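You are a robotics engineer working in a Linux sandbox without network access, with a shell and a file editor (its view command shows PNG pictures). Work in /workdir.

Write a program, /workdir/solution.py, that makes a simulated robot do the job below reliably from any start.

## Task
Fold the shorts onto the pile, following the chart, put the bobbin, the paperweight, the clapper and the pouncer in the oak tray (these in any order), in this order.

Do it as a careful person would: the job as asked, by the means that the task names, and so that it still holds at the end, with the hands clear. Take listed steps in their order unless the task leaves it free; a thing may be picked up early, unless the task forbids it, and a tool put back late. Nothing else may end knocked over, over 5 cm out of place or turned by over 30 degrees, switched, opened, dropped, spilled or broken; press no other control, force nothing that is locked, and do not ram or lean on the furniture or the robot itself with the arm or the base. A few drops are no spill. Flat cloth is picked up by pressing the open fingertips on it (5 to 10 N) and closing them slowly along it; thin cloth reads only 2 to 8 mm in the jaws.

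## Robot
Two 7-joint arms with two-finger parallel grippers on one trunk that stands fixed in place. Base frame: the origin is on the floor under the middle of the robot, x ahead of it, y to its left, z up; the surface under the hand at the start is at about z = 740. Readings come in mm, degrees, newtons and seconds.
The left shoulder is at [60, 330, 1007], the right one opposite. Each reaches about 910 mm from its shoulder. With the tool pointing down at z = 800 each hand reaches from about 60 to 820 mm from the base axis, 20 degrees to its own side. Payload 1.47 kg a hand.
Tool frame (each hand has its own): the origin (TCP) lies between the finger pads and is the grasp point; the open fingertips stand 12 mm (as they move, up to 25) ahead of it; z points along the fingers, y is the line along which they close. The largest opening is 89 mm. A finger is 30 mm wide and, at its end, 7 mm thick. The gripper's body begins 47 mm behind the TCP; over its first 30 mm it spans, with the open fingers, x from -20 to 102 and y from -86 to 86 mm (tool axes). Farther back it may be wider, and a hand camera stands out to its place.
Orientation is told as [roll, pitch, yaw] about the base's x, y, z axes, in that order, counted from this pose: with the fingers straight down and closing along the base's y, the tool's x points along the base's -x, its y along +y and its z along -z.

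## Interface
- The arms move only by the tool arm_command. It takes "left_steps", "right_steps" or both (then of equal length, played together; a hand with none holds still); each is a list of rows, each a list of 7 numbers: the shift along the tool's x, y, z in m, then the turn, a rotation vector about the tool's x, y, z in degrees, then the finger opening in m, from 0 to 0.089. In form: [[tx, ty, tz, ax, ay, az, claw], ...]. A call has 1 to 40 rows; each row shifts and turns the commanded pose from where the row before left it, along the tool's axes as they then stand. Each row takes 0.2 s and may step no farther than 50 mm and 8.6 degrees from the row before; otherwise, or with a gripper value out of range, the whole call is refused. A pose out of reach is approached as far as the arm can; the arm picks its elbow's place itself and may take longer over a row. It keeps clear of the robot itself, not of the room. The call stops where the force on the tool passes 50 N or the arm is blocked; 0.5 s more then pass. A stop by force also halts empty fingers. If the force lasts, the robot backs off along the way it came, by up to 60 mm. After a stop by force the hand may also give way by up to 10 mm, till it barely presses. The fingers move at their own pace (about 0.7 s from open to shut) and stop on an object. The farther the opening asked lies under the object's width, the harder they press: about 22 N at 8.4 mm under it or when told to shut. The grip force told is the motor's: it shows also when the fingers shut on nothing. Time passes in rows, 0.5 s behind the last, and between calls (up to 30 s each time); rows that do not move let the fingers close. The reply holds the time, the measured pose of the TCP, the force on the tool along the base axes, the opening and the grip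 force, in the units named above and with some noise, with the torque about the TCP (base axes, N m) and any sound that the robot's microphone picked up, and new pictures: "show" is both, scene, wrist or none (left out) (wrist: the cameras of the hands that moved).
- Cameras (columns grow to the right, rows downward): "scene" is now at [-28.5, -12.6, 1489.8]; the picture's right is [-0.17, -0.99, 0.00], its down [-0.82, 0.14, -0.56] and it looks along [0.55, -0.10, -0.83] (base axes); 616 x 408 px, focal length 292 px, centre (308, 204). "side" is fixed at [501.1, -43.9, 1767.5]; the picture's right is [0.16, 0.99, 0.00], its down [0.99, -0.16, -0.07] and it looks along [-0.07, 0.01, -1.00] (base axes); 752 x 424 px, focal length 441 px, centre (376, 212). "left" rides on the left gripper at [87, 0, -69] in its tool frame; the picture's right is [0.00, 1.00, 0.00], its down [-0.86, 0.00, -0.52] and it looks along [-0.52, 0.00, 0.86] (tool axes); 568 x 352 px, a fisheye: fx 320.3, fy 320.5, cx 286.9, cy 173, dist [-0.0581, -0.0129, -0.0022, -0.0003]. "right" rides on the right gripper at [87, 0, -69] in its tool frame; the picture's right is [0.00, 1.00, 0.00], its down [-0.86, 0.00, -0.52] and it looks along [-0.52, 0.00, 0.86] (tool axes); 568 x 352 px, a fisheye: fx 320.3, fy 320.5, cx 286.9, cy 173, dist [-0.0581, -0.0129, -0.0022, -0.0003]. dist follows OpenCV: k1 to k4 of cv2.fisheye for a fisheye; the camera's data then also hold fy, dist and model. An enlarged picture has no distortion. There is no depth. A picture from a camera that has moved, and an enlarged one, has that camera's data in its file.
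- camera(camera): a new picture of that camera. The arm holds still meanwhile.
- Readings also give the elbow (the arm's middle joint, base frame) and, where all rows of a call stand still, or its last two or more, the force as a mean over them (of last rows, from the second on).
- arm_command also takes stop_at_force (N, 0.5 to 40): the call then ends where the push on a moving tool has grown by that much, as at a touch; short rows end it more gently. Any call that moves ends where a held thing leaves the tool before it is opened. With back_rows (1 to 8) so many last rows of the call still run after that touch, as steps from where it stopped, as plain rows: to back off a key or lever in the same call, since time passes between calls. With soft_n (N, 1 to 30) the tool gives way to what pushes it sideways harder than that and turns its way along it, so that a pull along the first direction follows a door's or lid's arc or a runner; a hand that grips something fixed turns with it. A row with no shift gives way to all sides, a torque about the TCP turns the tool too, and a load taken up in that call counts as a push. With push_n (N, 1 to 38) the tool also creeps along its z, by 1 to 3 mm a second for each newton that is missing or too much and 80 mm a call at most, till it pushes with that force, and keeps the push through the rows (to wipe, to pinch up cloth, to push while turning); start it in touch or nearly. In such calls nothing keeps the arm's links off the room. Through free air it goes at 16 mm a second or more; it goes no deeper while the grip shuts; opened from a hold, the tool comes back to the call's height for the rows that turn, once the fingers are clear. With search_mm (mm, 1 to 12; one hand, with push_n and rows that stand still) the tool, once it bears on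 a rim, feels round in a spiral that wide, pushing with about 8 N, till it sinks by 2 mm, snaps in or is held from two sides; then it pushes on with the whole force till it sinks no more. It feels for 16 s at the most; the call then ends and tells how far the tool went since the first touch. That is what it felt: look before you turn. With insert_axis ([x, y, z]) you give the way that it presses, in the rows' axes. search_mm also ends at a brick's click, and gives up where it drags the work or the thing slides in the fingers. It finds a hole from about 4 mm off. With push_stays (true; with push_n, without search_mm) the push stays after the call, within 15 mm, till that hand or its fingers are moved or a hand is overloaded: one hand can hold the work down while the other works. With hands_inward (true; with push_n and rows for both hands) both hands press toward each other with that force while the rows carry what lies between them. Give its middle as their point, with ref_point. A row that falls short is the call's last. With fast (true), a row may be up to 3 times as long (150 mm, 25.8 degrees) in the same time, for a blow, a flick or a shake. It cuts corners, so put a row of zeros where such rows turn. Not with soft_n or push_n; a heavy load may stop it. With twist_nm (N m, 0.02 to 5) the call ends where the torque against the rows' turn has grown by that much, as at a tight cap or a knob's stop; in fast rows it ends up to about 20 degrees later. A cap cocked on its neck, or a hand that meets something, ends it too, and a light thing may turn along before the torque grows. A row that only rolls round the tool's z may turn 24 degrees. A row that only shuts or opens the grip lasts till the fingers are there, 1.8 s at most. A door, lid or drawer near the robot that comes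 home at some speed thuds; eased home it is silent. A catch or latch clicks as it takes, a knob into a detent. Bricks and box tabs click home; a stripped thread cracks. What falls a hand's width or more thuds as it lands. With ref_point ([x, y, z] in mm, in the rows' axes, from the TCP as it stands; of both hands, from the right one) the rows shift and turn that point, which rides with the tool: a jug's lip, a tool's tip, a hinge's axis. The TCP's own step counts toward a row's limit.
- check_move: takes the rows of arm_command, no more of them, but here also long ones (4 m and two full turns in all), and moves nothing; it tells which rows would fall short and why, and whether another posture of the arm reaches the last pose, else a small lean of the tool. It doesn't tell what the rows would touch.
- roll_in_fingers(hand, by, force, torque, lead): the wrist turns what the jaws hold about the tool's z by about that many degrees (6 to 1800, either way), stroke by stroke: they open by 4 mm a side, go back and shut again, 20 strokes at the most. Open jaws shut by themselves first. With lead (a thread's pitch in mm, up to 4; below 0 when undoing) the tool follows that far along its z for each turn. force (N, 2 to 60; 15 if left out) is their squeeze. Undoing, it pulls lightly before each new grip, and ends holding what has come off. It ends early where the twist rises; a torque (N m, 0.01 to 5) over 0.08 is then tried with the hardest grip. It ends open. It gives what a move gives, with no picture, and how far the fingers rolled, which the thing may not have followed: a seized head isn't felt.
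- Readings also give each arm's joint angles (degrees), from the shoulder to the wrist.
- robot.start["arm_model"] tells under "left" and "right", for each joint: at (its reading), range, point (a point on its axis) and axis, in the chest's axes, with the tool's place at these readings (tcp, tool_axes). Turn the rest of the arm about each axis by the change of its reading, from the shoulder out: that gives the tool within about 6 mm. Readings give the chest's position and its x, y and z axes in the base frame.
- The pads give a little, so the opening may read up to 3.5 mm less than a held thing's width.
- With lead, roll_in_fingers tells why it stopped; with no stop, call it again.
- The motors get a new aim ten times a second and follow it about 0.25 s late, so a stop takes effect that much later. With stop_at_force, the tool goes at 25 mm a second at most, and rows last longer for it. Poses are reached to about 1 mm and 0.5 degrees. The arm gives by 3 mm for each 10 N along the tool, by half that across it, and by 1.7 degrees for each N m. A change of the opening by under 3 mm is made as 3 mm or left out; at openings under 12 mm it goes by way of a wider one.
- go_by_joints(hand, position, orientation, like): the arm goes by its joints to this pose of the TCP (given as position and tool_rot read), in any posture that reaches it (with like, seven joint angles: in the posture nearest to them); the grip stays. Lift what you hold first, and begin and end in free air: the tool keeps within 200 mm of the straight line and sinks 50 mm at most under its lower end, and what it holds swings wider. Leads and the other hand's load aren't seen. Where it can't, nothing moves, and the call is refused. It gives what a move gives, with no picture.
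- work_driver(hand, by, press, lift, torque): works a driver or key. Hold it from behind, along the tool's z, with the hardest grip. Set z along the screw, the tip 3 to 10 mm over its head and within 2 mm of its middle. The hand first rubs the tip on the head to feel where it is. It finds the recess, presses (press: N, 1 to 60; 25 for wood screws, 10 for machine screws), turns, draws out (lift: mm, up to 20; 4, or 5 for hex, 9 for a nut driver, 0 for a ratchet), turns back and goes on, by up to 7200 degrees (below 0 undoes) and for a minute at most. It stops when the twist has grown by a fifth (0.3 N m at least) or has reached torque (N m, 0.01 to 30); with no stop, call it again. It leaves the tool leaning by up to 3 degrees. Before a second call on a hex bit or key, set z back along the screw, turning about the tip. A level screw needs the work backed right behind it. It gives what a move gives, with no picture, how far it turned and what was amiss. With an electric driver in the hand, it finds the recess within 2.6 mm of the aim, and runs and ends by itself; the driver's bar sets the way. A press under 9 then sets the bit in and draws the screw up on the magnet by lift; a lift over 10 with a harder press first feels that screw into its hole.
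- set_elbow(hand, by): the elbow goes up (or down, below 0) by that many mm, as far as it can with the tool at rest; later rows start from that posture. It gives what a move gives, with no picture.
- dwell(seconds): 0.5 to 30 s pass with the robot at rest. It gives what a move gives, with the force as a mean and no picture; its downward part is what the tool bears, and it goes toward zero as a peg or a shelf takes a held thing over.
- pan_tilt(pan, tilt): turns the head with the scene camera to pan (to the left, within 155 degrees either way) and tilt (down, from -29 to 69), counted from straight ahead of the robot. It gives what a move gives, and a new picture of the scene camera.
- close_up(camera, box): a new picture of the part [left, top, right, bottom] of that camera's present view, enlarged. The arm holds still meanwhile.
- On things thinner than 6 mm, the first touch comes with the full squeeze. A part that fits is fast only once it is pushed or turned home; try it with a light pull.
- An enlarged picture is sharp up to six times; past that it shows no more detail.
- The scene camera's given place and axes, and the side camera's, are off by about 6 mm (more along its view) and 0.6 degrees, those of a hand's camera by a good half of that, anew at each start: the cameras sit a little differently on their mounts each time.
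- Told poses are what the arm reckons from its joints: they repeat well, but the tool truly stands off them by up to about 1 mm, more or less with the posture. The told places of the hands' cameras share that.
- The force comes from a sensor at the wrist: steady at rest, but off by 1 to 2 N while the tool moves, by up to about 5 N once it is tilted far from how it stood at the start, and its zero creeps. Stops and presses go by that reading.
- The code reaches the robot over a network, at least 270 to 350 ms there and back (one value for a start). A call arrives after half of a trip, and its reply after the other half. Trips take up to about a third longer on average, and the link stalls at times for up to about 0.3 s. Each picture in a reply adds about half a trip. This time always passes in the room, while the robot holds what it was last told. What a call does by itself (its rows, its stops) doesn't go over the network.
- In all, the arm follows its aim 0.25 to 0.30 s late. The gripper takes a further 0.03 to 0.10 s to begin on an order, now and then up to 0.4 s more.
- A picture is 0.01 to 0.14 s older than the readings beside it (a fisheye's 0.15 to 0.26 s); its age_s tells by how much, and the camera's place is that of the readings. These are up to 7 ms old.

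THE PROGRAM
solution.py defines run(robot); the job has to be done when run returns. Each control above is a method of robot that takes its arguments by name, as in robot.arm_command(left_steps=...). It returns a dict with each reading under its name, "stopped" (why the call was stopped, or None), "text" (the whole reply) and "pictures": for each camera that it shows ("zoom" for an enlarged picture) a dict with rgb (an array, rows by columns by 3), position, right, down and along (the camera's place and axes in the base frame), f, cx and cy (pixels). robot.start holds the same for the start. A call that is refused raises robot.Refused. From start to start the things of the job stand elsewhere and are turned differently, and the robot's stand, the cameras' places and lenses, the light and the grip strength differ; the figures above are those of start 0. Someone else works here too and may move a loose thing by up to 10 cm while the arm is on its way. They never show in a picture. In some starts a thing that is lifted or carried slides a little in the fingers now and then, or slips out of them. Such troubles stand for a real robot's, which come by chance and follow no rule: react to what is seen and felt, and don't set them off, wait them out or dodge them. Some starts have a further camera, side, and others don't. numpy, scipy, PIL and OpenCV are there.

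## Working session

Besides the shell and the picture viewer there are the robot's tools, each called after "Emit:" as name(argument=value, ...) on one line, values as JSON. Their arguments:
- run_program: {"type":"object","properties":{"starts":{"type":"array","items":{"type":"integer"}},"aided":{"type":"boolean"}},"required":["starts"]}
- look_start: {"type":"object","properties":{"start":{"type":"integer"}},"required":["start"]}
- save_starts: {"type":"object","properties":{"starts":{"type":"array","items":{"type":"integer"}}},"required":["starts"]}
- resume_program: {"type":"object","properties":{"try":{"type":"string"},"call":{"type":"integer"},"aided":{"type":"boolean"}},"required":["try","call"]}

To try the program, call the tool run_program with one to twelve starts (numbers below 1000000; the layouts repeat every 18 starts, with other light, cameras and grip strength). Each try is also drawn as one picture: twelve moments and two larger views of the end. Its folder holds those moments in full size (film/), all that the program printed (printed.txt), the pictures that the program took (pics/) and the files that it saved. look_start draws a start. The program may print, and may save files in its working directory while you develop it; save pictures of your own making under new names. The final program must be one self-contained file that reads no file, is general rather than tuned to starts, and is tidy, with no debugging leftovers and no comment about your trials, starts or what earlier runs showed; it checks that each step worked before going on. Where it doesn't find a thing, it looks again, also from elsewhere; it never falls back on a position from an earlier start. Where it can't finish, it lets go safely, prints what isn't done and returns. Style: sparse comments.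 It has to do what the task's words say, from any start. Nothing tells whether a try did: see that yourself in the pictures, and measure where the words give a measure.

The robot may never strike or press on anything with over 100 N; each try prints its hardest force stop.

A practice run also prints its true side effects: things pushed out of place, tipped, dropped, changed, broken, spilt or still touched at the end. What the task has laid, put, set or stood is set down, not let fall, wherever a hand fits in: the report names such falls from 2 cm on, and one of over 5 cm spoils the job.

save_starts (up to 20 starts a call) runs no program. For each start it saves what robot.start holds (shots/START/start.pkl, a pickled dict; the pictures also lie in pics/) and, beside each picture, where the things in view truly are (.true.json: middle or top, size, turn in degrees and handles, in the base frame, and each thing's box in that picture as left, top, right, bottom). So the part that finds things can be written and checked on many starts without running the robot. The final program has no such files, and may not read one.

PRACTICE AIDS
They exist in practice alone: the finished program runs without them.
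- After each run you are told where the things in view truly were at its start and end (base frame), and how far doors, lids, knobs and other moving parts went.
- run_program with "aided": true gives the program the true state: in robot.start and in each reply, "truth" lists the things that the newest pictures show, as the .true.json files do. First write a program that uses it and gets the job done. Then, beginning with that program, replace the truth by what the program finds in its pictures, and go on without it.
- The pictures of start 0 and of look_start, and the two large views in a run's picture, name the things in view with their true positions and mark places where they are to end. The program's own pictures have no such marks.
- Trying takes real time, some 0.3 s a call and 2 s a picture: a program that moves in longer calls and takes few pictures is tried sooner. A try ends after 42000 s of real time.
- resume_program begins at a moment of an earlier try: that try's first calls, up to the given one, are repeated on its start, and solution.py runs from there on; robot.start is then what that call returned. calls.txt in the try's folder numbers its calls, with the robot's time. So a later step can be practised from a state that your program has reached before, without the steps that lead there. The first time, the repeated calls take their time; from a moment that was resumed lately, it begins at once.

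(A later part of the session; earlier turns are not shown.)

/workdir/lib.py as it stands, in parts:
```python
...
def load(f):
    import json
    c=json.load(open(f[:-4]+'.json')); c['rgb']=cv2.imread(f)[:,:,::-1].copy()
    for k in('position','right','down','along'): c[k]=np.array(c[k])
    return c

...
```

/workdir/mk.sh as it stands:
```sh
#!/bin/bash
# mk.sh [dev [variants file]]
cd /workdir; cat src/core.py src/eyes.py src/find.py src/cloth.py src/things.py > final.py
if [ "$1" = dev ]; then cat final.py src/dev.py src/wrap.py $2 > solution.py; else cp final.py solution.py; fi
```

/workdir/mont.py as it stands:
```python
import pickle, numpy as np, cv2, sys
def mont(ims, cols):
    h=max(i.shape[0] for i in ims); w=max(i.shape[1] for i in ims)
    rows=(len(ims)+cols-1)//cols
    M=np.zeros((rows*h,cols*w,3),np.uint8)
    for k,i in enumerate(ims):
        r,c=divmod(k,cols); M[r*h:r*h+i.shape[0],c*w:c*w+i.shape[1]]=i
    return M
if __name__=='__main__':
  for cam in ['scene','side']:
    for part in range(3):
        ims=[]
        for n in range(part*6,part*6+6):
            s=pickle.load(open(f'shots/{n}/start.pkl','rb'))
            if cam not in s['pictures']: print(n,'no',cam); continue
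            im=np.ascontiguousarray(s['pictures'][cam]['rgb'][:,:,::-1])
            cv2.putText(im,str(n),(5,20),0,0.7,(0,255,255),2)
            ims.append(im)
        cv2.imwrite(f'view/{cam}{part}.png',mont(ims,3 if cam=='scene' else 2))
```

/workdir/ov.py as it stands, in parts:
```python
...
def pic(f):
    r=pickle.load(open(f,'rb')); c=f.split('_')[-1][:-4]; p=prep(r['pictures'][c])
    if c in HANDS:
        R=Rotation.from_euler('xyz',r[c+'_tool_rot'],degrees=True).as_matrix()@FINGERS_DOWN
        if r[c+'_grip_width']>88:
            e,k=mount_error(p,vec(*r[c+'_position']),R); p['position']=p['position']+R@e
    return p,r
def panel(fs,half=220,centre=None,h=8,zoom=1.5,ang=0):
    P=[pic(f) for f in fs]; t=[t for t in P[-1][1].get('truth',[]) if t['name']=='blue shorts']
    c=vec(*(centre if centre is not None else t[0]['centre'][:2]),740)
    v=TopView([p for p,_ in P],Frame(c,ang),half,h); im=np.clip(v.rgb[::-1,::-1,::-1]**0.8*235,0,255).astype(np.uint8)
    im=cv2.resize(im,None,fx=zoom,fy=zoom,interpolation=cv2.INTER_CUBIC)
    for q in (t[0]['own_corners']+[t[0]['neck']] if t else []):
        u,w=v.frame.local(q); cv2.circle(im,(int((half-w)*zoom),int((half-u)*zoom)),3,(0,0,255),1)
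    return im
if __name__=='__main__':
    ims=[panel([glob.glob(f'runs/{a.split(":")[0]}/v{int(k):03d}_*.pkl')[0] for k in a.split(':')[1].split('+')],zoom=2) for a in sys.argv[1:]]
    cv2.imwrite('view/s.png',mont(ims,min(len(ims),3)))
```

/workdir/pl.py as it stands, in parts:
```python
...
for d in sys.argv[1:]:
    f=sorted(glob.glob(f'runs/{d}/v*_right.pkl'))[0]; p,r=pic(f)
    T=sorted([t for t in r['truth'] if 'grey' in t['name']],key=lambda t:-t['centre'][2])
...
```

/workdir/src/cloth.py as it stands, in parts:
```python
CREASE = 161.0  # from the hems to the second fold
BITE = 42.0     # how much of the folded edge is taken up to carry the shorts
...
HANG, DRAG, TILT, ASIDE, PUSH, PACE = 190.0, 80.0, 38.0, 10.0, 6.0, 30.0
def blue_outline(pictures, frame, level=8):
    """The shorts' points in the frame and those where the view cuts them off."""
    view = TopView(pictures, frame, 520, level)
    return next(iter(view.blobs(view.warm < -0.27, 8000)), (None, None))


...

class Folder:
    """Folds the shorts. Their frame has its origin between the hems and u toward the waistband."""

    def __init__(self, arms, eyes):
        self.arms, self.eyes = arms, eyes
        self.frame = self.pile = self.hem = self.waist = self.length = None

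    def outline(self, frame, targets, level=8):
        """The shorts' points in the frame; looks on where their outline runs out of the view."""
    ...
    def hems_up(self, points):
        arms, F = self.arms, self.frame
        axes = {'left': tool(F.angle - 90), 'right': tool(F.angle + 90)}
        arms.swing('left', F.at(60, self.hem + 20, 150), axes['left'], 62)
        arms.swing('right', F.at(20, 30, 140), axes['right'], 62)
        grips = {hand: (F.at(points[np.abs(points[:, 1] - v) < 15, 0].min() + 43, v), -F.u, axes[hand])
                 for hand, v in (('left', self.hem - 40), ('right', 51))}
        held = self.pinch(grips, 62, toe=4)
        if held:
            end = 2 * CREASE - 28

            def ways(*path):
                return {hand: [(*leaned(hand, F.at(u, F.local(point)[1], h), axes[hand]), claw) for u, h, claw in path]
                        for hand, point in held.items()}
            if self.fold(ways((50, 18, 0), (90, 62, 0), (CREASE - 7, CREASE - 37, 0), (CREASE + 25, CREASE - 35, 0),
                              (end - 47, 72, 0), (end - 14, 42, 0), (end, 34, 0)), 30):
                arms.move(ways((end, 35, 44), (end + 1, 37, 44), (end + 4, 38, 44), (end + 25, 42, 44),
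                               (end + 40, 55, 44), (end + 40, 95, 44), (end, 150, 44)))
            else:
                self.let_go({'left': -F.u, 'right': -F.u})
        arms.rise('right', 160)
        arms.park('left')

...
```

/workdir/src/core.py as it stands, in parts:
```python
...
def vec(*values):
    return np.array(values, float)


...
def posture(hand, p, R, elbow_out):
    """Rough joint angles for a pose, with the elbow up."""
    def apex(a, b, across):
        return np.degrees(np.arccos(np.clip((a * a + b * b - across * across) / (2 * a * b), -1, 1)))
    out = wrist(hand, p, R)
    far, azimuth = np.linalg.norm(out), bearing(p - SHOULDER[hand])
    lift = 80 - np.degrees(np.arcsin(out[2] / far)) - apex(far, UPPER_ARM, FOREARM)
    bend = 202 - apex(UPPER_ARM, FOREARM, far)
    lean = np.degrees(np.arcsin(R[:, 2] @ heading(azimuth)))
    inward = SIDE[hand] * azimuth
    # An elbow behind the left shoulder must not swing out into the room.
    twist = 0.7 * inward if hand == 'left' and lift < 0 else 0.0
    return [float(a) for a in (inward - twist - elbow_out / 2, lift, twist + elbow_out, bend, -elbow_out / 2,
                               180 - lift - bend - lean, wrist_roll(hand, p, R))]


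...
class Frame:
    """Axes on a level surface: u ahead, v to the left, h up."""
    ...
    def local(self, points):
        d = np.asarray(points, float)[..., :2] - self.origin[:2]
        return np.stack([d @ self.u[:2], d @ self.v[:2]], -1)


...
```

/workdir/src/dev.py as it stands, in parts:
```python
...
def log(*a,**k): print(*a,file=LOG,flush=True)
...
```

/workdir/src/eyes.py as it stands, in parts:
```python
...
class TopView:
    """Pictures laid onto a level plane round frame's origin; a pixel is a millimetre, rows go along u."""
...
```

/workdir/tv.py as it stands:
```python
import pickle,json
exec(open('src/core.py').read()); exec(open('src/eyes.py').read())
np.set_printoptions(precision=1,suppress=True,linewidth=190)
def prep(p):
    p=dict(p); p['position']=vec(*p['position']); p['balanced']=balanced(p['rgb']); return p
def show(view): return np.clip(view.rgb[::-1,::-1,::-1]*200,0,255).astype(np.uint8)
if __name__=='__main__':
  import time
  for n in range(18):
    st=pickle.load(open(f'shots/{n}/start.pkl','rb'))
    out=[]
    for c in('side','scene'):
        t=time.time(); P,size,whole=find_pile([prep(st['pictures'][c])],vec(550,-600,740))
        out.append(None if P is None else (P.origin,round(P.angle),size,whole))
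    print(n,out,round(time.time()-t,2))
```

```bash
cd /workdir; sed -i "s/if hand == 'left' and lift < 0 else/if hand == 'left' and lift < -15 else/" src/core.py
sed -i "s/F.at(points\[np.abs(points\[:, 1\] - v) < 15, 0\].min() + 43, v)/F.at(max(points[np.abs(points[:, 1] - v) < 15, 0].min() + 43, 45), v)/" src/cloth.py
cat > src/v.py <<'E'
VAR={19:dict(BITE=36.),22:dict(BITE=36.),25:dict(BITE=36.,PUSH=8.),20:dict(CREASE=166.,BITE=46.),23:dict(CREASE=166.,BITE=42.),27:dict(CREASE=166.,PUSH=8.),29:dict(PUSH=8.),28:dict(DRAG=50.)}
E
./mk.sh dev src/v.py; python3 tf.py 1 5 6 13
```

```text
1 [ 253. -250.] t 304 calls 140 gap 149 39 y 372 29 J7 161 [] 
5 [ 253. -200.] t 305 calls 140 gap 149 39 y 394 28 J7 159 [] 
6 [ 303. -100.] t 305 calls 140 gap 149 39 y 402 89 J7 157 [] 
13 [ 253. -150.] t 306 calls 140 gap 149 39 y 410 28 J7 157 [] 
```

Emit:
run_program(starts=[18,19,20,21,22,23,24,25,27,28,29,33], aided=true)

```text
start 18: the program ran to its end; ended at 196 s after 88 calls; force stops 0; side effects: none; picture: runs/015_start18/film.png
truly, at the start (base frame, mm): blue shorts middle [484.0, -200.0, 743.0], its own corners (two of the hem, then the upper outer ends) [[303.0, 40.0, 748.0], [303.0, -440.0, 748.0], [667.0, -348.0, 748.0], [666.0, -55.0, 752.0]], the middle of its top edge [667.0, -200.0, 742.0], 100% lying open; bobbin middle [323.0, 106.0, 760.0], turned 94.0 degrees; hem tray top [582.0, 120.0, 744.0], turned -99.0 degrees; paperweight middle [443.0, 154.0, 758.0], turned 97.0 degrees; clapper middle [441.0, 274.0, 756.0], turned -105.0 degrees; pouncer middle [415.0, 81.0, 753.0], turned -82.0 degrees; oak tray middle [582.0, 120.0, 752.0], turned -99.0 degrees
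truly, at the end (base frame, mm): blue shorts middle [492.0, -585.0, 783.0], its own corners (two of the hem, then the upper outer ends) [[526.0, -686.0, 772.0], [537.0, -714.0, 773.0], [581.0, -647.0, 772.0], [601.0, -646.0, 787.0]], the middle of its top edge [620.0, -519.0, 774.0], 30% lying open; bobbin middle [323.0, 106.0, 760.0], turned 94.0 degrees; hem tray top [582.0, 121.0, 744.0], turned -98.0 degrees; paperweight middle [443.0, 154.0, 758.0], turned 97.0 degrees; clapper middle [441.0, 274.0, 756.0], turned -105.0 degrees; pouncer middle [415.0, 81.0, 753.0], turned -82.0 degrees; folded grey shorts middle [497.0, -600.0, 763.0], turned -100.0 degrees; folded grey shorts middle [496.0, -588.0, 747.0], turned -102.0 degrees; oak tray middle [582.0, 121.0, 752.0], turned -98.0 degrees
Stopped, because the paperweight is not in sight. Not done: putting the clapper in the tray, putting the paperweight in the tray, putting the pouncer in the tray, putting the bobbin in the tray.

start 19: the program ran to its end; ended at 304 s after 166 calls; force stops 0; side effects: none; picture: runs/015_start19/film.png
truly, at the start (base frame, mm): blue shorts middle [434.0, -250.0, 743.0], its own corners (two of the hem, then the upper outer ends) [[253.0, -10.0, 748.0], [253.0, -490.0, 748.0], [617.0, -398.0, 748.0], [616.0, -105.0, 752.0]], the middle of its top edge [617.0, -250.0, 742.0], 100% lying open; bobbin middle [446.0, 242.0, 760.0], turned -55.0 degrees; hem tray top [539.0, 93.0, 744.0], turned -95.0 degrees; paperweight middle [258.0, 30.0, 758.0], turned -90.0 degrees; clapper middle [298.0, 309.0, 756.0], turned 156.0 degrees; pouncer middle [391.0, 156.0, 753.0], turned -107.0 degrees; oak tray middle [539.0, 93.0, 752.0], turned -95.0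 degrees
truly, at the end (base frame, mm): blue shorts middle [461.0, -639.0, 781.0], its own corners (two of the hem, then the upper outer ends) [[539.0, -729.0, 772.0], [555.0, -716.0, 779.0], [570.0, -647.0, 772.0], [579.0, -664.0, 784.0]], the middle of its top edge [551.0, -524.0, 793.0], 32% lying open; bobbin middle [505.0, 148.0, 764.0], turned -48.0 degrees; hem tray top [539.0, 93.0, 744.0], turned -95.0 degrees; paperweight middle [541.0, 99.0, 762.0], turned -39.0 degrees; clapper middle [540.0, 40.0, 760.0], turned 175.0 degrees; pouncer middle [576.0, 143.0, 757.0], turned -96.0 degrees; oak tray middle [539.0, 93.0, 752.0], turned -95.0 degrees; folding chart middle [767.0, -268.0, 873.0], turned -78.0 degrees; folded grey shorts middle [472.0, -652.0, 763.0], turned -73.0 degrees; folded grey shorts middle [464.0, -644.0, 747.0], turned -76.0 degrees
# 92 stopped in row 1 (left hand): the held thing left the tool; the commanded pose is now the measured one []

start 20: the program ran to its end; ended at 275 s after 144 calls; force stops 0; side effects: none; picture: runs/015_start20/film.png
truly, at the start (base frame, mm): blue shorts middle [584.0, -250.0, 743.0], its own corners (two of the hem, then the upper outer ends) [[403.0, -10.0, 748.0], [403.0, -490.0, 748.0], [767.0, -397.0, 748.0], [766.0, -105.0, 752.0]], the middle of its top edge [767.0, -250.0, 742.0], 100% lying open; bobbin middle [426.0, 171.0, 760.0], turned 2.0 degrees; hem tray top [678.0, 69.0, 744.0], turned -83.0 degrees; paperweight middle [584.0, 249.0, 758.0], turned 89.0 degrees; clapper middle [453.0, 265.0, 756.0], turned 145.0 degrees; pouncer middle [501.0, 56.0, 753.0], turned 24.0 degrees; oak tray middle [678.0, 69.0, 752.0], turned -83.0 degrees
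truly, at the end (base frame, mm): blue shorts middle [592.0, -649.0, 782.0], its own corners (two of the hem, then the upper outer ends) [[626.0, -725.0, 771.0], [666.0, -764.0, 753.0], [686.0, -697.0, 772.0], [696.0, -692.0, 788.0]], the middle of its top edge [698.0, -557.0, 776.0], 30% lying open; bobbin middle [633.0, 123.0, 764.0], turned 32.0 degrees; hem tray top [678.0, 74.0, 744.0], turned -82.0 degrees; paperweight middle [678.0, 82.0, 762.0], turned 105.0 degrees; clapper middle [691.0, 25.0, 760.0], turned -173.0 degrees; pouncer middle [710.0, 134.0, 757.0], turned 97.0 degrees; oak tray middle [678.0, 74.0, 752.0], turned -82.0 degrees

start 21: the program ran to its end; ended at 282 s after 146 calls; force stops 0; side effects: none; picture: runs/015_start21/film.png
truly, at the start (base frame, mm): blue shorts middle [434.0, -250.0, 743.0], its own corners (two of the hem, then the upper outer ends) [[253.0, -10.0, 748.0], [253.0, -490.0, 748.0], [617.0, -398.0, 748.0], [616.0, -105.0, 752.0]], the middle of its top edge [617.0, -250.0, 742.0], 100% lying open; bobbin middle [378.0, 143.0, 760.0], turned 88.0 degrees; hem tray top [540.0, 141.0, 744.0], turned -84.0 degrees; paperweight middle [282.0, 30.0, 758.0], turned 72.0 degrees; clapper middle [318.0, 250.0, 756.0], turned 100.0 degrees; pouncer middle [386.0, 30.0, 753.0], turned -114.0 degrees; oak tray middle [540.0, 141.0, 752.0], turned -84.0 degrees; folding chart middle [747.0, -139.0, 873.0], turned -89.0 degrees
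truly, at the end (base frame, mm): blue shorts middle [412.0, -647.0, 782.0], its own corners (two of the hem, then the upper outer ends) [[440.0, -737.0, 772.0], [468.0, -770.0, 764.0], [492.0, -710.0, 772.0], [509.0, -714.0, 785.0]], the middle of its top edge [538.0, -580.0, 777.0], 30% lying open; bobbin middle [494.0, 191.0, 764.0], turned 125.0 degrees; hem tray top [540.0, 143.0, 744.0], turned -83.0 degrees; paperweight middle [539.0, 149.0, 762.0], turned 132.0 degrees; clapper middle [546.0, 93.0, 760.0], turned -174.0 degrees; pouncer middle [569.0, 202.0, 757.0], turned -83.0 degrees; oak tray middle [540.0, 143.0, 752.0], turned -83.0 degrees; folding chart middle [747.0, -139.0, 873.0], turned -89.0 degrees; folded grey shorts middle [414.0, -662.0, 763.0], turned -99.0 degrees; folded grey shorts middle [413.0, -652.0, 747.0], turned -101.0 degrees

start 22: the program ran to its end; ended at 290 s after 149 calls; force stops 0; side effects: none; picture: runs/015_start22/film.png
truly, at the start (base frame, mm): blue shorts middle [584.0, -250.0, 743.0], its own corners (two of the hem, then the upper outer ends) [[403.0, -10.0, 748.0], [403.0, -490.0, 748.0], [767.0, -397.0, 748.0], [766.0, -105.0, 752.0]], the middle of its top edge [767.0, -250.0, 742.0], 100% lying open; bobbin middle [463.0, 47.0, 760.0], turned -86.0 degrees; hem tray top [742.0, 126.0, 744.0], turned -79.0 degrees; paperweight middle [511.0, 117.0, 758.0], turned 116.0 degrees; clapper middle [550.0, 228.0, 756.0], turned -106.0 degrees; pouncer middle [555.0, 22.0, 753.0], turned -65.0 degrees; oak tray middle [742.0, 126.0, 752.0], turned -79.0 degrees
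truly, at the end (base frame, mm): blue shorts middle [768.0, -640.0, 783.0], its own corners (two of the hem, then the upper outer ends) [[746.0, -671.0, 772.0], [741.0, -492.0, 741.0], [911.0, -568.0, 749.0], [811.0, -692.0, 816.0]], the middle of its top edge [837.0, -690.0, 766.0], 35% lying open; bobbin middle [694.0, 168.0, 764.0], turned -40.0 degrees; hem tray top [742.0, 126.0, 744.0], turned -79.0 degrees; paperweight middle [742.0, 130.0, 762.0], turned 153.0 degrees; clapper middle [752.0, 73.0, 760.0], turned -169.0 degrees; pouncer middle [765.0, 185.0, 757.0], turned -78.0 degrees; oak tray middle [742.0, 126.0, 752.0], turned -79.0 degrees

start 23: the program ran to its end; ended at 280 s after 148 calls; force stops 0; side effects: none; picture: runs/015_start23/film.png
truly, at the start (base frame, mm): blue shorts middle [434.0, -200.0, 743.0], its own corners (two of the hem, then the upper outer ends) [[253.0, 40.0, 748.0], [253.0, -440.0, 748.0], [617.0, -348.0, 748.0], [616.0, -55.0, 752.0]], the middle of its top edge [617.0, -200.0, 742.0], 100% lying open; bobbin middle [433.0, 58.0, 760.0], turned 95.0 degrees; hem tray top [587.0, 152.0, 744.0], turned -102.0 degrees; paperweight middle [354.0, 245.0, 758.0], turned -18.0 degrees; clapper middle [276.0, 143.0, 756.0], turned -56.0 degrees; pouncer middle [278.0, 247.0, 753.0], turned -2.0 degrees; oak tray middle [587.0, 152.0, 752.0], turned -102.0 degrees; folding chart middle [808.0, -287.0, 873.0], turned -89.0 degrees
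truly, at the end (base frame, mm): blue shorts middle [526.0, -545.0, 781.0], its own corners (two of the hem, then the upper outer ends) [[579.0, -646.0, 772.0], [593.0, -660.0, 761.0], [623.0, -597.0, 771.0], [631.0, -599.0, 787.0]], the middle of its top edge [643.0, -459.0, 782.0], 30% lying open; bobbin middle [561.0, 210.0, 764.0], turned 119.0 degrees; hem tray top [587.0, 152.0, 744.0], turned -102.0 degrees; paperweight middle [590.0, 158.0, 762.0], turned -13.0 degrees; clapper middle [585.0, 98.0, 760.0], turned -12.0 degrees; pouncer middle [633.0, 197.0, 757.0], turned 78.0 degrees; oak tray middle [587.0, 152.0, 752.0], turned -102.0 degrees; folded grey shorts middle [534.0, -554.0, 763.0], turned -87.0 degrees; folded grey shorts middle [531.0, -555.0, 747.0], turned -89.0 degrees; folding chart middle [808.0, -287.0, 873.0], turned -89.0 degrees

start 24: the program ran to its end; ended at 301 s after 152 calls; force stops 0; side effects: none; picture: runs/015_start24/film.png
truly, at the start (base frame, mm): blue shorts middle [484.0, -100.0, 743.0], its own corners (two of the hem, then the upper outer ends) [[303.0, 140.0, 748.0], [303.0, -340.0, 748.0], [667.0, -248.0, 748.0], [666.0, 45.0, 752.0]], the middle of its top edge [667.0, -100.0, 742.0], 100% lying open; bobbin middle [385.0, 346.0, 760.0], turned -13.0 degrees; hem tray top [636.0, 224.0, 744.0], turned 13.0 degrees; paperweight middle [486.0, 402.0, 758.0], turned -41.0 degrees; clapper middle [315.0, 399.0, 756.0], turned 79.0 degrees; pouncer middle [443.0, 270.0, 753.0], turned 169.0 degrees; oak tray middle [636.0, 224.0, 752.0], turned 13.0 degrees
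truly, at the end (base frame, mm): blue shorts middle [487.0, -495.0, 783.0], its own corners (two of the hem, then the upper outer ends) [[538.0, -562.0, 772.0], [567.0, -584.0, 763.0], [601.0, -530.0, 770.0], [608.0, -526.0, 785.0]], the middle of its top edge [595.0, -388.0, 783.0], 31% lying open; bobbin middle [575.0, 241.0, 764.0], turned -3.0 degrees; hem tray top [636.0, 224.0, 744.0], turned 13.0 degrees; paperweight middle [630.0, 254.0, 762.0], turned -37.0 degrees; clapper middle [642.0, 191.0, 760.0], turned 13.0 degrees; pouncer middle [683.0, 267.0, 757.0], turned 103.0 degrees; folded grey shorts middle [490.0, -506.0, 763.0], turned -81.0 degrees; folded grey shorts middle [487.0, -503.0, 747.0], turned -84.0 degrees; oak tray middle [636.0, 224.0, 752.0], turned 13.0 degrees; folding chart middle [841.0, -208.0, 873.0], turned -93.0 degrees

start 25: the program ran to its end; ended at 302 s after 159 calls; force stops 0; side effects: none; picture: runs/015_start25/film.png
truly, at the start (base frame, mm): blue shorts middle [584.0, -250.0, 743.0], its own corners (two of the hem, then the upper outer ends) [[403.0, -10.0, 748.0], [403.0, -490.0, 748.0], [767.0, -397.0, 748.0], [766.0, -105.0, 752.0]], the middle of its top edge [767.0, -250.0, 742.0], 100% lying open; bobbin middle [444.0, 203.0, 760.0], turned -3.0 degrees; hem tray top [727.0, 127.0, 744.0], turned -64.0 degrees; paperweight middle [532.0, 128.0, 758.0], turned -161.0 degrees; clapper middle [434.0, 72.0, 756.0], turned 127.0 degrees; pouncer middle [544.0, 266.0, 753.0], turned 119.0 degrees; oak tray middle [727.0, 127.0, 752.0], turned -64.0 degrees
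truly, at the end (base frame, mm): blue shorts middle [613.0, -639.0, 781.0], its own corners (two of the hem, then the upper outer ends) [[649.0, -746.0, 772.0], [688.0, -748.0, 766.0], [710.0, -694.0, 772.0], [719.0, -691.0, 790.0]], the middle of its top edge [733.0, -556.0, 781.0], 31% lying open; bobbin middle [670.0, 157.0, 764.0], turned 41.0 degrees; hem tray top [727.0, 127.0, 744.0], turned -64.0 degrees; paperweight middle [725.0, 132.0, 762.0], turned -113.0 degrees; clapper middle [751.0, 81.0, 760.0], turned -152.0 degrees; pouncer middle [737.0, 192.0, 757.0], turned 116.0 degrees; oak tray middle [727.0, 127.0, 752.0], turned -64.0 degrees

start 27: the program ran to its end; ended at 293 s after 150 calls; force stops 0; side effects: none; picture: runs/015_start27/film.png
truly, at the start (base frame, mm): blue shorts middle [584.0, -250.0, 743.0], its own corners (two of the hem, then the upper outer ends) [[403.0, -10.0, 748.0], [403.0, -490.0, 748.0], [767.0, -397.0, 748.0], [766.0, -105.0, 752.0]], the middle of its top edge [767.0, -250.0, 742.0], 100% lying open; bobbin middle [615.0, 217.0, 760.0], turned 84.0 degrees; hem tray top [758.0, 95.0, 744.0], turned -101.0 degrees; paperweight middle [543.0, 128.0, 758.0], turned -93.0 degrees; clapper middle [431.0, 162.0, 756.0], turned 104.0 degrees; pouncer middle [498.0, 23.0, 753.0], turned -18.0 degrees
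truly, at the end (base frame, mm): blue shorts middle [612.0, -662.0, 782.0], its own corners (two of the hem, then the upper outer ends) [[675.0, -704.0, 772.0], [727.0, -734.0, 768.0], [719.0, -661.0, 772.0], [727.0, -655.0, 790.0]], the middle of its top edge [669.0, -532.0, 778.0], 30% lying open; bobbin middle [731.0, 153.0, 764.0], turned 85.0 degrees; hem tray top [759.0, 95.0, 744.0], turned -101.0 degrees; paperweight middle [761.0, 100.0, 762.0], turned -80.0 degrees; clapper middle [752.0, 43.0, 760.0], turned 170.0 degrees; pouncer middle [803.0, 141.0, 757.0], turned 80.0 degrees

start 28: the program ran to its end; ended at 295 s after 148 calls; force stops 0; side effects: none; picture: runs/015_start28/film.png
truly, at the start (base frame, mm): blue shorts middle [434.0, -250.0, 743.0], its own corners (two of the hem, then the upper outer ends) [[253.0, -10.0, 748.0], [253.0, -490.0, 748.0], [617.0, -398.0, 748.0], [616.0, -105.0, 752.0]], the middle of its top edge [617.0, -250.0, 742.0], 100% lying open; bobbin middle [292.0, 184.0, 760.0], turned -69.0 degrees; hem tray top [528.0, 114.0, 744.0], turned -84.0 degrees; paperweight middle [375.0, 146.0, 758.0], turned 171.0 degrees; clapper middle [282.0, 78.0, 756.0], turned 121.0 degrees; pouncer middle [390.0, 65.0, 753.0], turned -93.0 degrees; oak tray middle [528.0, 114.0, 752.0], turned -84.0 degrees; folding chart middle [731.0, -186.0, 873.0], turned -89.0 degrees
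truly, at the end (base frame, mm): blue shorts middle [394.0, -659.0, 782.0], its own corners (two of the hem, then the upper outer ends) [[440.0, -759.0, 772.0], [470.0, -771.0, 765.0], [487.0, -707.0, 772.0], [505.0, -701.0, 785.0]], the middle of its top edge [505.0, -565.0, 777.0], 30% lying open; bobbin middle [485.0, 161.0, 764.0], turned -29.0 degrees; hem tray top [528.0, 114.0, 744.0], turned -84.0 degrees; paperweight middle [528.0, 119.0, 762.0], turned -153.0 degrees; clapper middle [539.0, 62.0, 760.0], turned -173.0 degrees; pouncer middle [553.0, 170.0, 757.0], turned -85.0 degrees; oak tray middle [528.0, 114.0, 752.0], turned -84.0 degrees; folding chart middle [731.0, -186.0, 873.0], turned -89.0 degrees; folded grey shorts middle [400.0, -672.0, 763.0], turned -87.0 degrees; folded grey shorts middle [396.0, -674.0, 747.0], turned -90.0 degrees

start 29: the program ran to its end; ended at 288 s after 148 calls; force stops 0; side effects: none; picture: runs/015_start29/film.png
truly, at the start (base frame, mm): blue shorts middle [534.0, -250.0, 743.0], its own corners (two of the hem, then the upper outer ends) [[353.0, -10.0, 748.0], [353.0, -490.0, 748.0], [717.0, -397.0, 748.0], [716.0, -105.0, 752.0]], the middle of its top edge [717.0, -250.0, 742.0], 100% lying open; bobbin middle [508.0, 251.0, 760.0], turned 10.0 degrees; hem tray top [650.0, 84.0, 744.0], turned -105.0 degrees; paperweight middle [501.0, 153.0, 758.0], turned 173.0 degrees; clapper middle [395.0, 170.0, 756.0], turned 23.0 degrees; pouncer middle [391.0, 16.0, 753.0], turned -95.0 degrees; oak tray middle [650.0, 84.0, 752.0], turned -105.0 degrees
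truly, at the end (base frame, mm): blue shorts middle [543.0, -655.0, 782.0], its own corners (two of the hem, then the upper outer ends) [[574.0, -729.0, 775.0], [573.0, -737.0, 772.0], [634.0, -724.0, 771.0], [652.0, -711.0, 790.0]], the middle of its top edge [673.0, -591.0, 772.0], 31% lying open; bobbin middle [628.0, 145.0, 764.0], turned 4.0 degrees; hem tray top [650.0, 84.0, 744.0], turned -105.0 degrees; paperweight middle [653.0, 88.0, 762.0], turned 175.0 degrees; clapper middle [641.0, 33.0, 760.0], turned -15.0 degrees; pouncer middle [696.0, 128.0, 757.0], turned -105.0 degrees; oak tray middle [650.0, 84.0, 752.0], turned -105.0 degrees; folded grey shorts middle [545.0, -664.0, 763.0], turned -92.0 degrees; folded grey shorts middle [540.0, -661.0, 747.0], turned -95.0 degrees

start 33: the program ran to its end; ended at 328 s after 162 calls; force stops 0; side effects: none; picture: runs/015_start33/film.png
truly, at the start (base frame, mm): blue shorts middle [484.0, -300.0, 743.0], its own corners (two of the hem, then the upper outer ends) [[303.0, -60.0, 748.0], [303.0, -540.0, 748.0], [667.0, -448.0, 748.0], [666.0, -155.0, 752.0]], the middle of its top edge [667.0, -300.0, 742.0], 100% lying open; bobbin middle [400.0, 245.0, 760.0], turned 10.0 degrees; hem tray top [581.0, 76.0, 744.0], turned -92.0 degrees; paperweight middle [421.0, 136.0, 758.0], turned 8.0 degrees; clapper middle [344.0, 58.0, 756.0], turned 87.0 degrees; pouncer middle [410.0, -30.0, 753.0], turned -77.0 degrees; folding chart middle [801.0, -224.0, 873.0], turned -85.0 degrees; oak tray middle [581.0, 76.0, 752.0], turned -92.0 degrees
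truly, at the end (base frame, mm): blue shorts middle [449.0, -710.0, 781.0], its own corners (two of the hem, then the upper outer ends) [[462.0, -820.0, 772.0], [491.0, -836.0, 774.0], [533.0, -779.0, 772.0], [547.0, -778.0, 785.0]], the middle of its top edge [582.0, -646.0, 778.0], 30% lying open; bobbin middle [543.0, 132.0, 764.0], turned 23.0 degrees; hem tray top [581.0, 77.0, 744.0], turned -92.0 degrees; paperweight middle [583.0, 83.0, 762.0], turned -12.0 degrees; clapper middle [584.0, 26.0, 760.0], turned 177.0 degrees; pouncer middle [620.0, 130.0, 757.0], turned -93.0 degrees; oak tray middle [581.0, 77.0, 752.0], turned -92.0 degrees; folding chart middle [801.0, -224.0, 873.0], turned -85.0 degrees
```

```bash
cd /workdir; cat > fin.py <<'E'
import sys,glob,re
from ov import *
exec(open('src/cloth.py').read().split('class Folder')[0])
# final top views: python3 fin.py RUN [n n n]
run=sys.argv[1]; ims=[]
for n in sys.argv[2:] or sorted((d.split('start')[-1] for d in glob.glob(f'runs/{run}_start*')),key=int):
    d=f'runs/{run}_start{n}'; L=open(d+'/log.txt').read().split('\n')
    ks=[int(l.split()[0][1:]) for l in L if ' right truth' in l]
    i=max(k for k,l in enumerate(L) if '> outline' in l); j=max(k for k,l in enumerate(L[:i]) if ' arm_c' in l and ' w=8' not in l)
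    ks=[int(l.split()[0][1:]) for l in L[j:i] if ' right truth' in l]
    T=sorted([t for t in pickle.load(open(sorted(glob.glob(d+'/v*_right.pkl'))[0],'rb'))['truth'] if 'grey' in t['name']],key=lambda t:-t['centre'][2])[0]
    PP=[pic(f'{d}/v{k:03d}_right.pkl') for k in ks]; ps=[p for p,_ in PP]; t=[t for t in PP[-1][1]['truth'] if t['name']=='blue shorts'][0]
    U=Frame(vec(*T['centre'][:2],740),T['yaw']+90); v=TopView(ps,U,160,42)
    im=np.clip(v.rgb[::-1,::-1,::-1]**0.75*300,0,255).astype(np.uint8).copy()
    cv2.rectangle(im,(160-121,160-110),(160+121,160+110),(0,0,255),1)
    c=U.local(t['own_corners']+[t['neck']])
    for u,w in c: cv2.circle(im,(int(160-w),int(160-u)),3,(0,255,255),1)
    cv2.putText(im,f"{n} z{t['top_z']:.0f}",(3,14),0,0.5,(0,0,200),1); ims.append(im)
    pts=blue_outline(ps,U,38)[0]; f2=[l for l in L if '> outline' in l][-2].split('[')
    print(n,L[0][4:].replace("'",''),pts.min(0),pts.max(0),np.ptp(pts,axis=0),t['top_z'],'f2',f2[1][:-2].split(),f2[2][:-2].split())
cv2.imwrite('view/s.png',mont(ims,4))
E
python3 fin.py 015; grep locate runs/015_start18/log.txt
```

```text
18 None [-108. -106.] [116. 119.] [224. 225.] 810.0 f2 ['173.', '5.'] ['363.', '230.']
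19 {BITE: 36.0} [-114. -102.] [119. 129.] [233. 231.] 803.0 f2 ['175.', '-1.'] ['362.', '242.']
20 {CREASE: 166.0, BITE: 46.0} [-102. -105.] [120. 123.] [222. 228.] 810.0 f2 ['182.', '9.'] ['370.', '235.']
21 None [-108. -106.] [115. 121.] [223. 227.] 816.0 f2 ['174.', '6.'] ['358.', '240.']
22 {BITE: 36.0} [-100.  -71.] [146. 180.] [246. 251.] 825.0 f2 ['177.', '17.'] ['362.', '260.']
23 {CREASE: 166.0, BITE: 42.0} [-112. -113.] [115. 118.] [227. 231.] 809.0 f2 ['182.', '7.'] ['366.', '240.']
24 None [-109. -105.] [123. 114.] [232. 219.] 808.0 f2 ['171.', '9.'] ['367.', '239.']
25 {BITE: 36.0, PUSH: 8.0} [-109.  -94.] [115. 126.] [224. 220.] 807.0 f2 ['177.', '11.'] ['362.', '239.']
27 {CREASE: 166.0, PUSH: 8.0} [-108. -109.] [112. 117.] [220. 226.] 811.0 f2 ['180.', '7.'] ['363.', '238.']
28 {DRAG: 50.0} [-106. -108.] [119. 119.] [225. 227.] 808.0 f2 ['177.', '9.'] ['363.', '244.']
29 {PUSH: 8.0} [-104. -109.] [130. 121.] [234. 230.] 806.0 f2 ['176.', '15.'] ['362.', '252.']
33 None [-110. -108.] [118. 119.] [228. 227.] 813.0 f2 ['173.', '8.'] ['362.', '236.']
  locate oak tray [584.  121.1] a=82 s=0.95 seen=1.00 err [2.  0.1] 0
  locate clapper [442.7 272.1] a=74 s=0.93 seen=1.00 err [ 1.7 -1.9] 0
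  locate paperweight [442. 158.] a=0 s=0.33 seen=1.00 err [-1.  4.] 83
  locate pouncer [416.  83.] a=6 s=0.80 seen=1.00 err [1. 2.] -2
  locate bobbin [328. 115.] a=0 s=0.76 seen=1.00 err [5. 9.] 86
  locate oak tray [584.1 120.4] a=82 s=0.95 seen=1.00 err [ 2.1 -0.6] 0
  locate clapper [442.7 272.1] a=74 s=0.93 seen=1.00 err [ 1.7 -1.9] 0
  locate paperweight [442. 158.] a=0 s=0.33 seen=1.00 err [-1.  4.] 83
  locate pouncer [416.1  81. ] a=7 s=0.95 seen=1.00 err [1.1 0. ] -1
  locate bobbin [323. 106.] a=0 s=0.96 seen=1.00 err [0. 0.] 86
  locate oak tray [584.1 120.4] a=82 s=0.95 seen=1.00 err [ 2.1 -0.6] 0
  locate clapper [444.  276.6] a=74 s=0.93 seen=1.00 err [3.  2.6] 0
  locate paperweight [442. 158.] a=0 s=0.33 seen=1.00 err [-1.  4.] 83
  locate pouncer [416.1  81. ] a=7 s=0.95 seen=1.00 err [1.1 0. ] -1
  locate bobbin [323. 106.] a=0 s=0.96 seen=1.00 err [0. 0.] 86
```

View /workdir/view/s.png

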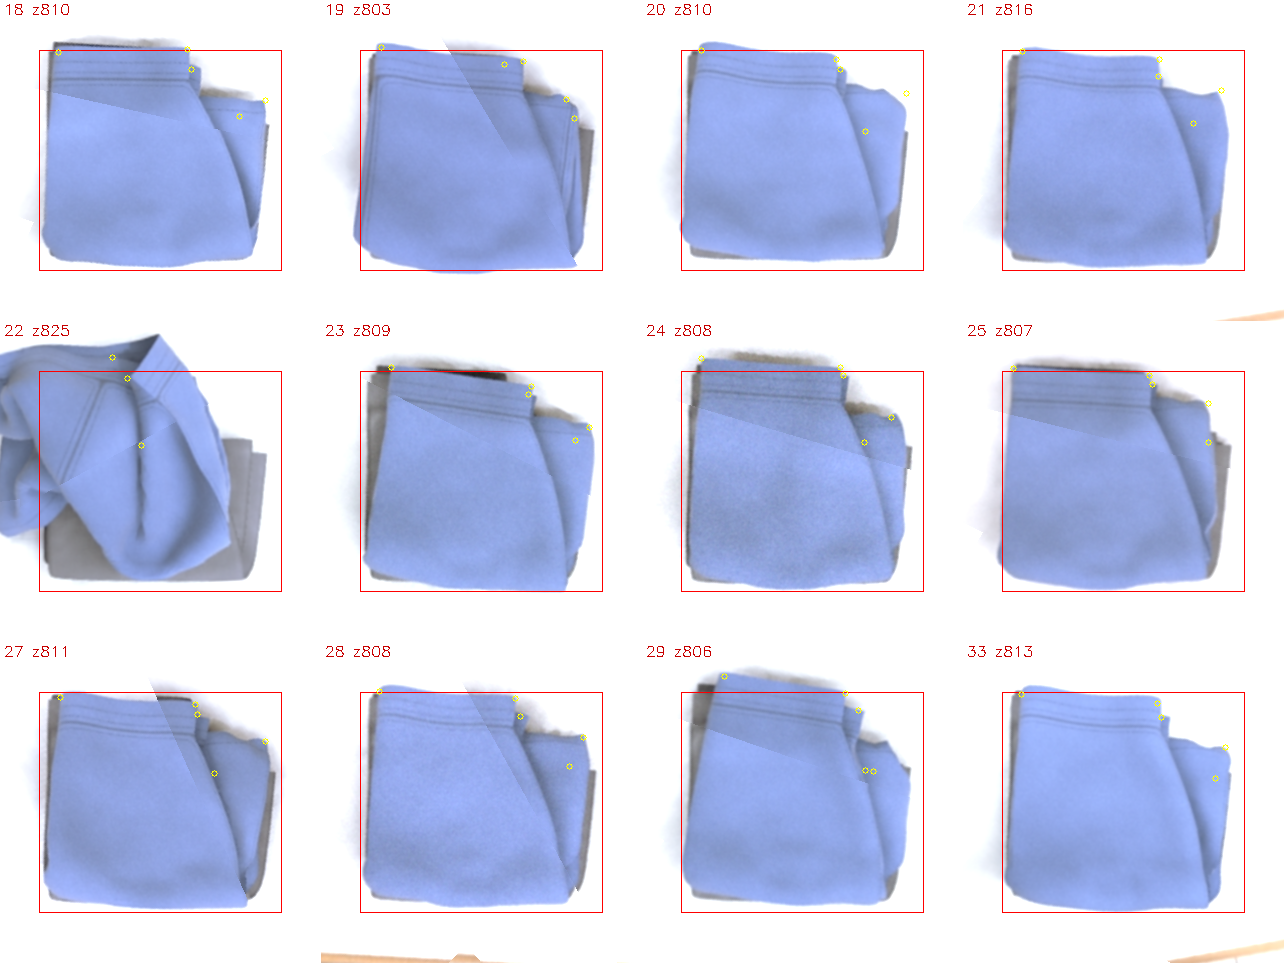

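```bash
cd /workdir; grep -n "" runs/015_start22/log.txt | sed -n '/outline/,$p' | awk -F: '$1>42 && $1<88' | grep -v " right truth\|go_by" | cut -c1-190; ls runs/015_start22/film; for n in 18 19 20 21 22 23 24 25 27 28 29 33; do echo $n $(grep -h " r p=" runs/015_start$n/log.txt | grep "r=\[-*[01],-*[01],-\(8\|9\)[0-9]\]" | head -3 | grep -o "w=[0-9.]*"); done
```

```text
44:#34 arm_c t=67.4 rt=613 r p=[660,-150,890] r=[0,-10,-18] F=[0.8,0.2,-0.1] w=88.3 g=0.1 q=[-9,33,35,92,-30,55,-126] ey=-333  
49:  > outline [-2. 16.] [367. 267.] [167.8 123.7] 72225 [[7, 266], [-2, 36], [364, 164], [367, 16]] -5.9
50:#39 arm_c t=75.8 rt=635 l p=[533,149,910] r=[0,0,-90] F=[-0.3,-0.1,-0.1] w=61.6 g=0.1 q=[21,10,0,114,0,55,110] ey=292  
52:#41 arm_c t=79.5 rt=642 r p=[418,-161,973] r=[0,22,-155] F=[1.3,0.0,-0.8] w=61.6 g=0.0 q=[25,-29,0,151,0,36,0] ey=-372  
54:#43 arm_c t=85.5 rt=670 l p=[414,-52,766] r=[4,0,-90] F=[-0.7,0.2,-0.2] w=61.6 g=0.0 q=[46,26,1,119,-6,31,143] ey=202  
55:#43 arm_c t=85.5 rt=670 r p=[416,-199,765] r=[-4,0,90] F=[0.3,-0.1,0.0] w=61.6 g=0.1 q=[16,6,3,151,-4,19,114] ey=-303  
56:#44 arm_c t=88.8 rt=809 l p=[446,-54,769] r=[4,0,-90] F=[-3.2,0.0,6.5] w=6.5 g=15.6 q=[44,28,1,114,-5,34,140] ey=199  
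57:#44 arm_c t=88.8 rt=809 r p=[447,-199,766] r=[-4,0,90] F=[-0.4,1.1,4.2] w=4.3 g=23.0 q=[15,10,3,145,-5,20,113] ey=-300  
58:#45 arm_c t=92.5 rt=986 l p=[693,-52,793] r=[8,-4,-90] F=[-0.8,-1.1,0.0] w=6.5 g=15.1 q=[31,62,0,52,0,56,121] ey=183  
59:#45 arm_c t=92.5 rt=986 r p=[696,-200,792] r=[0,0,90] F=[0.0,0.6,0.3] w=4.3 g=22.6 q=[10,46,1,78,-1,55,101] ey=-282  
60:#46 arm_c t=95.7 rt=1066 l p=[693,-54,912] r=[10,-6,-90] F=[-0.5,0.0,-0.1] w=44.4 g=0.1 q=[31,52,0,52,0,64,121] ey=194  
61:#46 arm_c t=95.7 rt=1066 r p=[698,-198,912] r=[0,0,90] F=[0.2,-0.1,-0.1] w=43.6 g=0.0 q=[11,39,0,69,0,71,101] ey=-285  
62:#47 arm_c t=96.8 rt=1069 r p=[698,-198,912] r=[0,0,90] F=[0.3,-0.1,0.0] w=43.6 g=0.1 q=[11,39,0,69,0,71,101] ey=-285  
63:#48 arm_c t=97.9 rt=1071 l p=[693,-54,912] r=[10,-6,-90] F=[-0.5,0.0,-0.3] w=44.4 g=0.1 q=[31,52,0,51,0,64,121] ey=194  
64:#49 arm_c t=99.4 rt=1076 l p=[693,-54,912] r=[10,-6,-90] F=[-0.6,0.0,-0.2] w=88.8 g=0.0 q=[31,52,0,51,0,64,121] ey=194  
66:#51 arm_c t=104.3 rt=1089 r p=[698,-198,912] r=[0,0,90] F=[0.1,0.0,0.0] w=88.8 g=0.1 q=[11,39,0,69,0,71,101] ey=-285  
71:  > outline [177.  17.] [362. 260.] [269.8 131.6] 40943 [[181, 236], [180, 21], [349, 259], [361, 17]] 0.0
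74:  > find_pile [ 710.2 -668.7  771. ] -30.2 [[706.0, -669.0, 763.0], -120.0]
76:#59 arm_c t=119.4 rt=1159 r p=[595,-122,767] r=[1,0,-90] F=[1.3,-0.7,6.3] w=62.4 g=1.8 q=[19,34,1,103,-2,40,-67] ey=-257  
77:#60 arm_c t=122.5 rt=1268 r p=[624,-121,775] r=[1,0,-90] F=[-2.6,0.5,7.6] w=10.3 g=21.8 q=[18,38,1,95,-1,45,-68] ey=-257  
78:#61 arm_c t=132.2 rt=1501 r p=[785,-669,1019] r=[-42,5,78] F=[2.6,1.5,-2.2] w=3.1 g=5.4 q=[-8,43,-27,67,40,33,51] ey=-388  
79:#62 arm_c t=133.9 rt=1536 r p=[816,-722,1019] r=[-50,-2,61] F=[2.6,1.4,-2.3] w=3.1 g=5.1 q=[-11,56,-32,52,42,28,73] ey=-409  
80:#63 arm_c t=137.5 rt=1634 r p=[630,-611,810] r=[-38,0,60] F=[2.7,0.5,-0.8] w=3.1 g=5.1 q=[-17,33,0,113,64,-9,36] ey=-390  
81:#64 arm_c t=140.1 rt=1676 r p=[582,-583,928] r=[-38,0,60] F=[1.9,1.1,-0.5] w=34.4 g=0.1 q=[31,14,-53,130,39,5,65] ey=-312  
82:#65 arm_c t=141.6 rt=1680 r p=[582,-583,928] r=[-38,0,60] F=[2.3,1.1,-0.6] w=88.8 g=0.1 q=[31,14,-53,130,39,5,65] ey=-312  
87:  > outline [-103.  -75.] [142. 178.] [24.7 45.9] 45833 [[-58, 164], [-87, -74], [121, 177], [140, -37]] 5.2
00_0s.png
01_12s.png
02_25s.png
03_52s.png
04_71s.png
05_92s.png
06_110s.png
07_140s.png
08_168s.png
09_212s.png
10_252s.png
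11_290s.png
18 w=88.3 w=68.0 w=8.1
19 w=88.4 w=62.7 w=7.6
20 w=88.8 w=72.0 w=8.0
21 w=88.4 w=68.1 w=8.8
22 w=88.8 w=62.4 w=10.3
23 w=88.7 w=68.3 w=9.5
24 w=88.7 w=67.7 w=9.2
25 w=88.6 w=61.9 w=7.6
27 w=88.9 w=68.0 w=7.3
28 w=88.9 w=68.0 w=7.9
29 w=88.8 w=67.5 w=8.5
33 w=88.8 w=68.9 w=10.3
```

View /workdir/runs/015_start22/film.png

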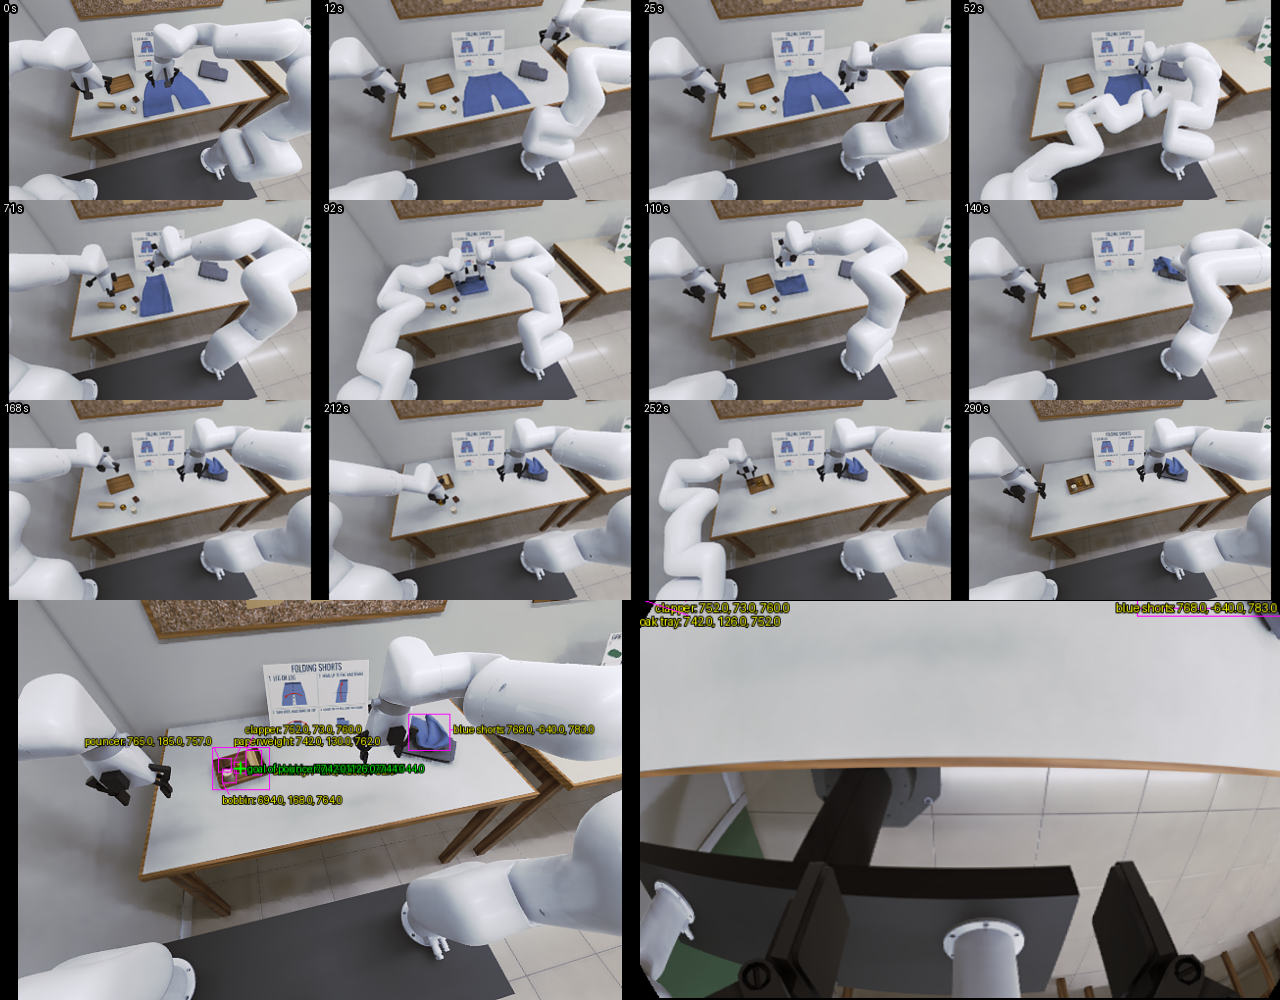

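```bash
cd /workdir; cat > st.py <<'E'
import sys,glob
from ov import *
# python3 st.py RUN stage n n n : top views of the k-th outline
def stage(run,n,k,half=230,zoom=1.0):
    d=f'runs/{run}_start{n}'; L=open(d+'/log.txt').read().split('\n'); G=[]; cur=[]
    for l in L:
        if ' right truth' in l: cur.append(int(l.split()[0][1:]))
        if '> outline' in l: G.append(cur)
        if '  > ' in l: cur=[]
    return panel([f'{d}/v{i:03d}_right.pkl' for i in G[k]],half,zoom=zoom)
if __name__=='__main__':
    run=sys.argv[1]; ims=[]
    for k in sys.argv[2].split(','):
        for n in sys.argv[3:]:
            im=stage(run,n,int(k),200); cv2.putText(im,n,(3,14),0,0.5,(0,0,200),1); ims.append(im)
    cv2.imwrite('view/s.png',mont(ims,4))
E
python3 st.py 015 2,3 22 29 25 20; for n in 18 19 20 21 22 23 24 25 27 28 29 33; do echo $n $(grep "> outline" runs/015_start$n/log.txt | sed -n 2,3p | cut -c12- | sed 's/\] \[[-0-9. ]*\] [0-9][0-9]* / /'); done
```

```text
18 [ -2. -162.] [364. 240. [[0, 240], [-2, -127], [364, 147], [354, -147]] -0.4 [-1. 4.] [369. 244. [[4, 244], [0, 33], [368, 147], [369, 4]] -8.0
19 [ -2. -139.] [364. 241. [[1, 241], [18, -54], [364, 147], [326, -138]] -16.4 [-4. -1.] [370. 245. [[3, 244], [-4, 30], [365, 149], [370, 1]] -6.3
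20 [ -12. -161.] [364. 239. [[-1, 239], [-12, -140], [364, 147], [350, -146]] -1.7 [-4. 7.] [366. 251. [[-2, 251], [-1, 32], [361, 153], [366, 8]] -6.8
21 [ -3. -142.] [364. 239. [[1, 239], [10, -56], [364, 144], [330, -141]] -16.8 [-8. 3.] [364. 247. [[-2, 247], [1, 32], [361, 148], [364, 3]] -7.4
22 [ -8. -160.] [363. 240. [[0, 240], [-8, -124], [363, 147], [352, -146]] -1.3 [-2. 16.] [367. 267. [[7, 266], [-2, 36], [364, 164], [367, 16]] -5.9
23 [ -1. -157.] [364. 240. [[2, 240], [4, -107], [364, 146], [352, -146]] -0.9 [-1. 6.] [371. 247. [[3, 246], [0, 33], [364, 148], [371, 6]] -8.2
24 [ 0. -167.] [364. 239. [[2, 239], [5, -137], [363, 145], [351, -145]] -0.6 [2. 6.] [371. 246. [[3, 244], [3, 30], [366, 146], [371, 6]] -6.9
25 [ -6. -159.] [361. 238. [[1, 238], [-6, -130], [361, 145], [352, -146]] -1.0 [-3. 13.] [369. 244. [[1, 244], [2, 31], [363, 155], [369, 13]] -6.1
27 [ -9. -160.] [362. 240. [[0, 239], [-8, -125], [362, 147], [352, -146]] -1.5 [-5. 5.] [365. 245. [[-1, 244], [-3, 35], [360, 148], [365, 5]] -7.6
28 [ -2. -139.] [363. 240. [[1, 240], [14, -56], [363, 148], [333, -139]] -9.5 [-6. 6.] [365. 245. [[-1, 245], [2, 34], [361, 149], [365, 6]] -7.9
29 [ -2. -159.] [364. 238. [[1, 238], [-1, -136], [364, 145], [351, -147]] -0.6 [ 0. 14.] [367. 252. [[3, 252], [0, 34], [361, 159], [367, 14]] -2.3
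33 [ -3. -140.] [365. 240. [[1, 239], [6, -64], [365, 149], [333, -139]] -9.7 [-4. 8.] [369. 242. [[1, 242], [-4, 34], [363, 151], [369, 8]] -4.9
```

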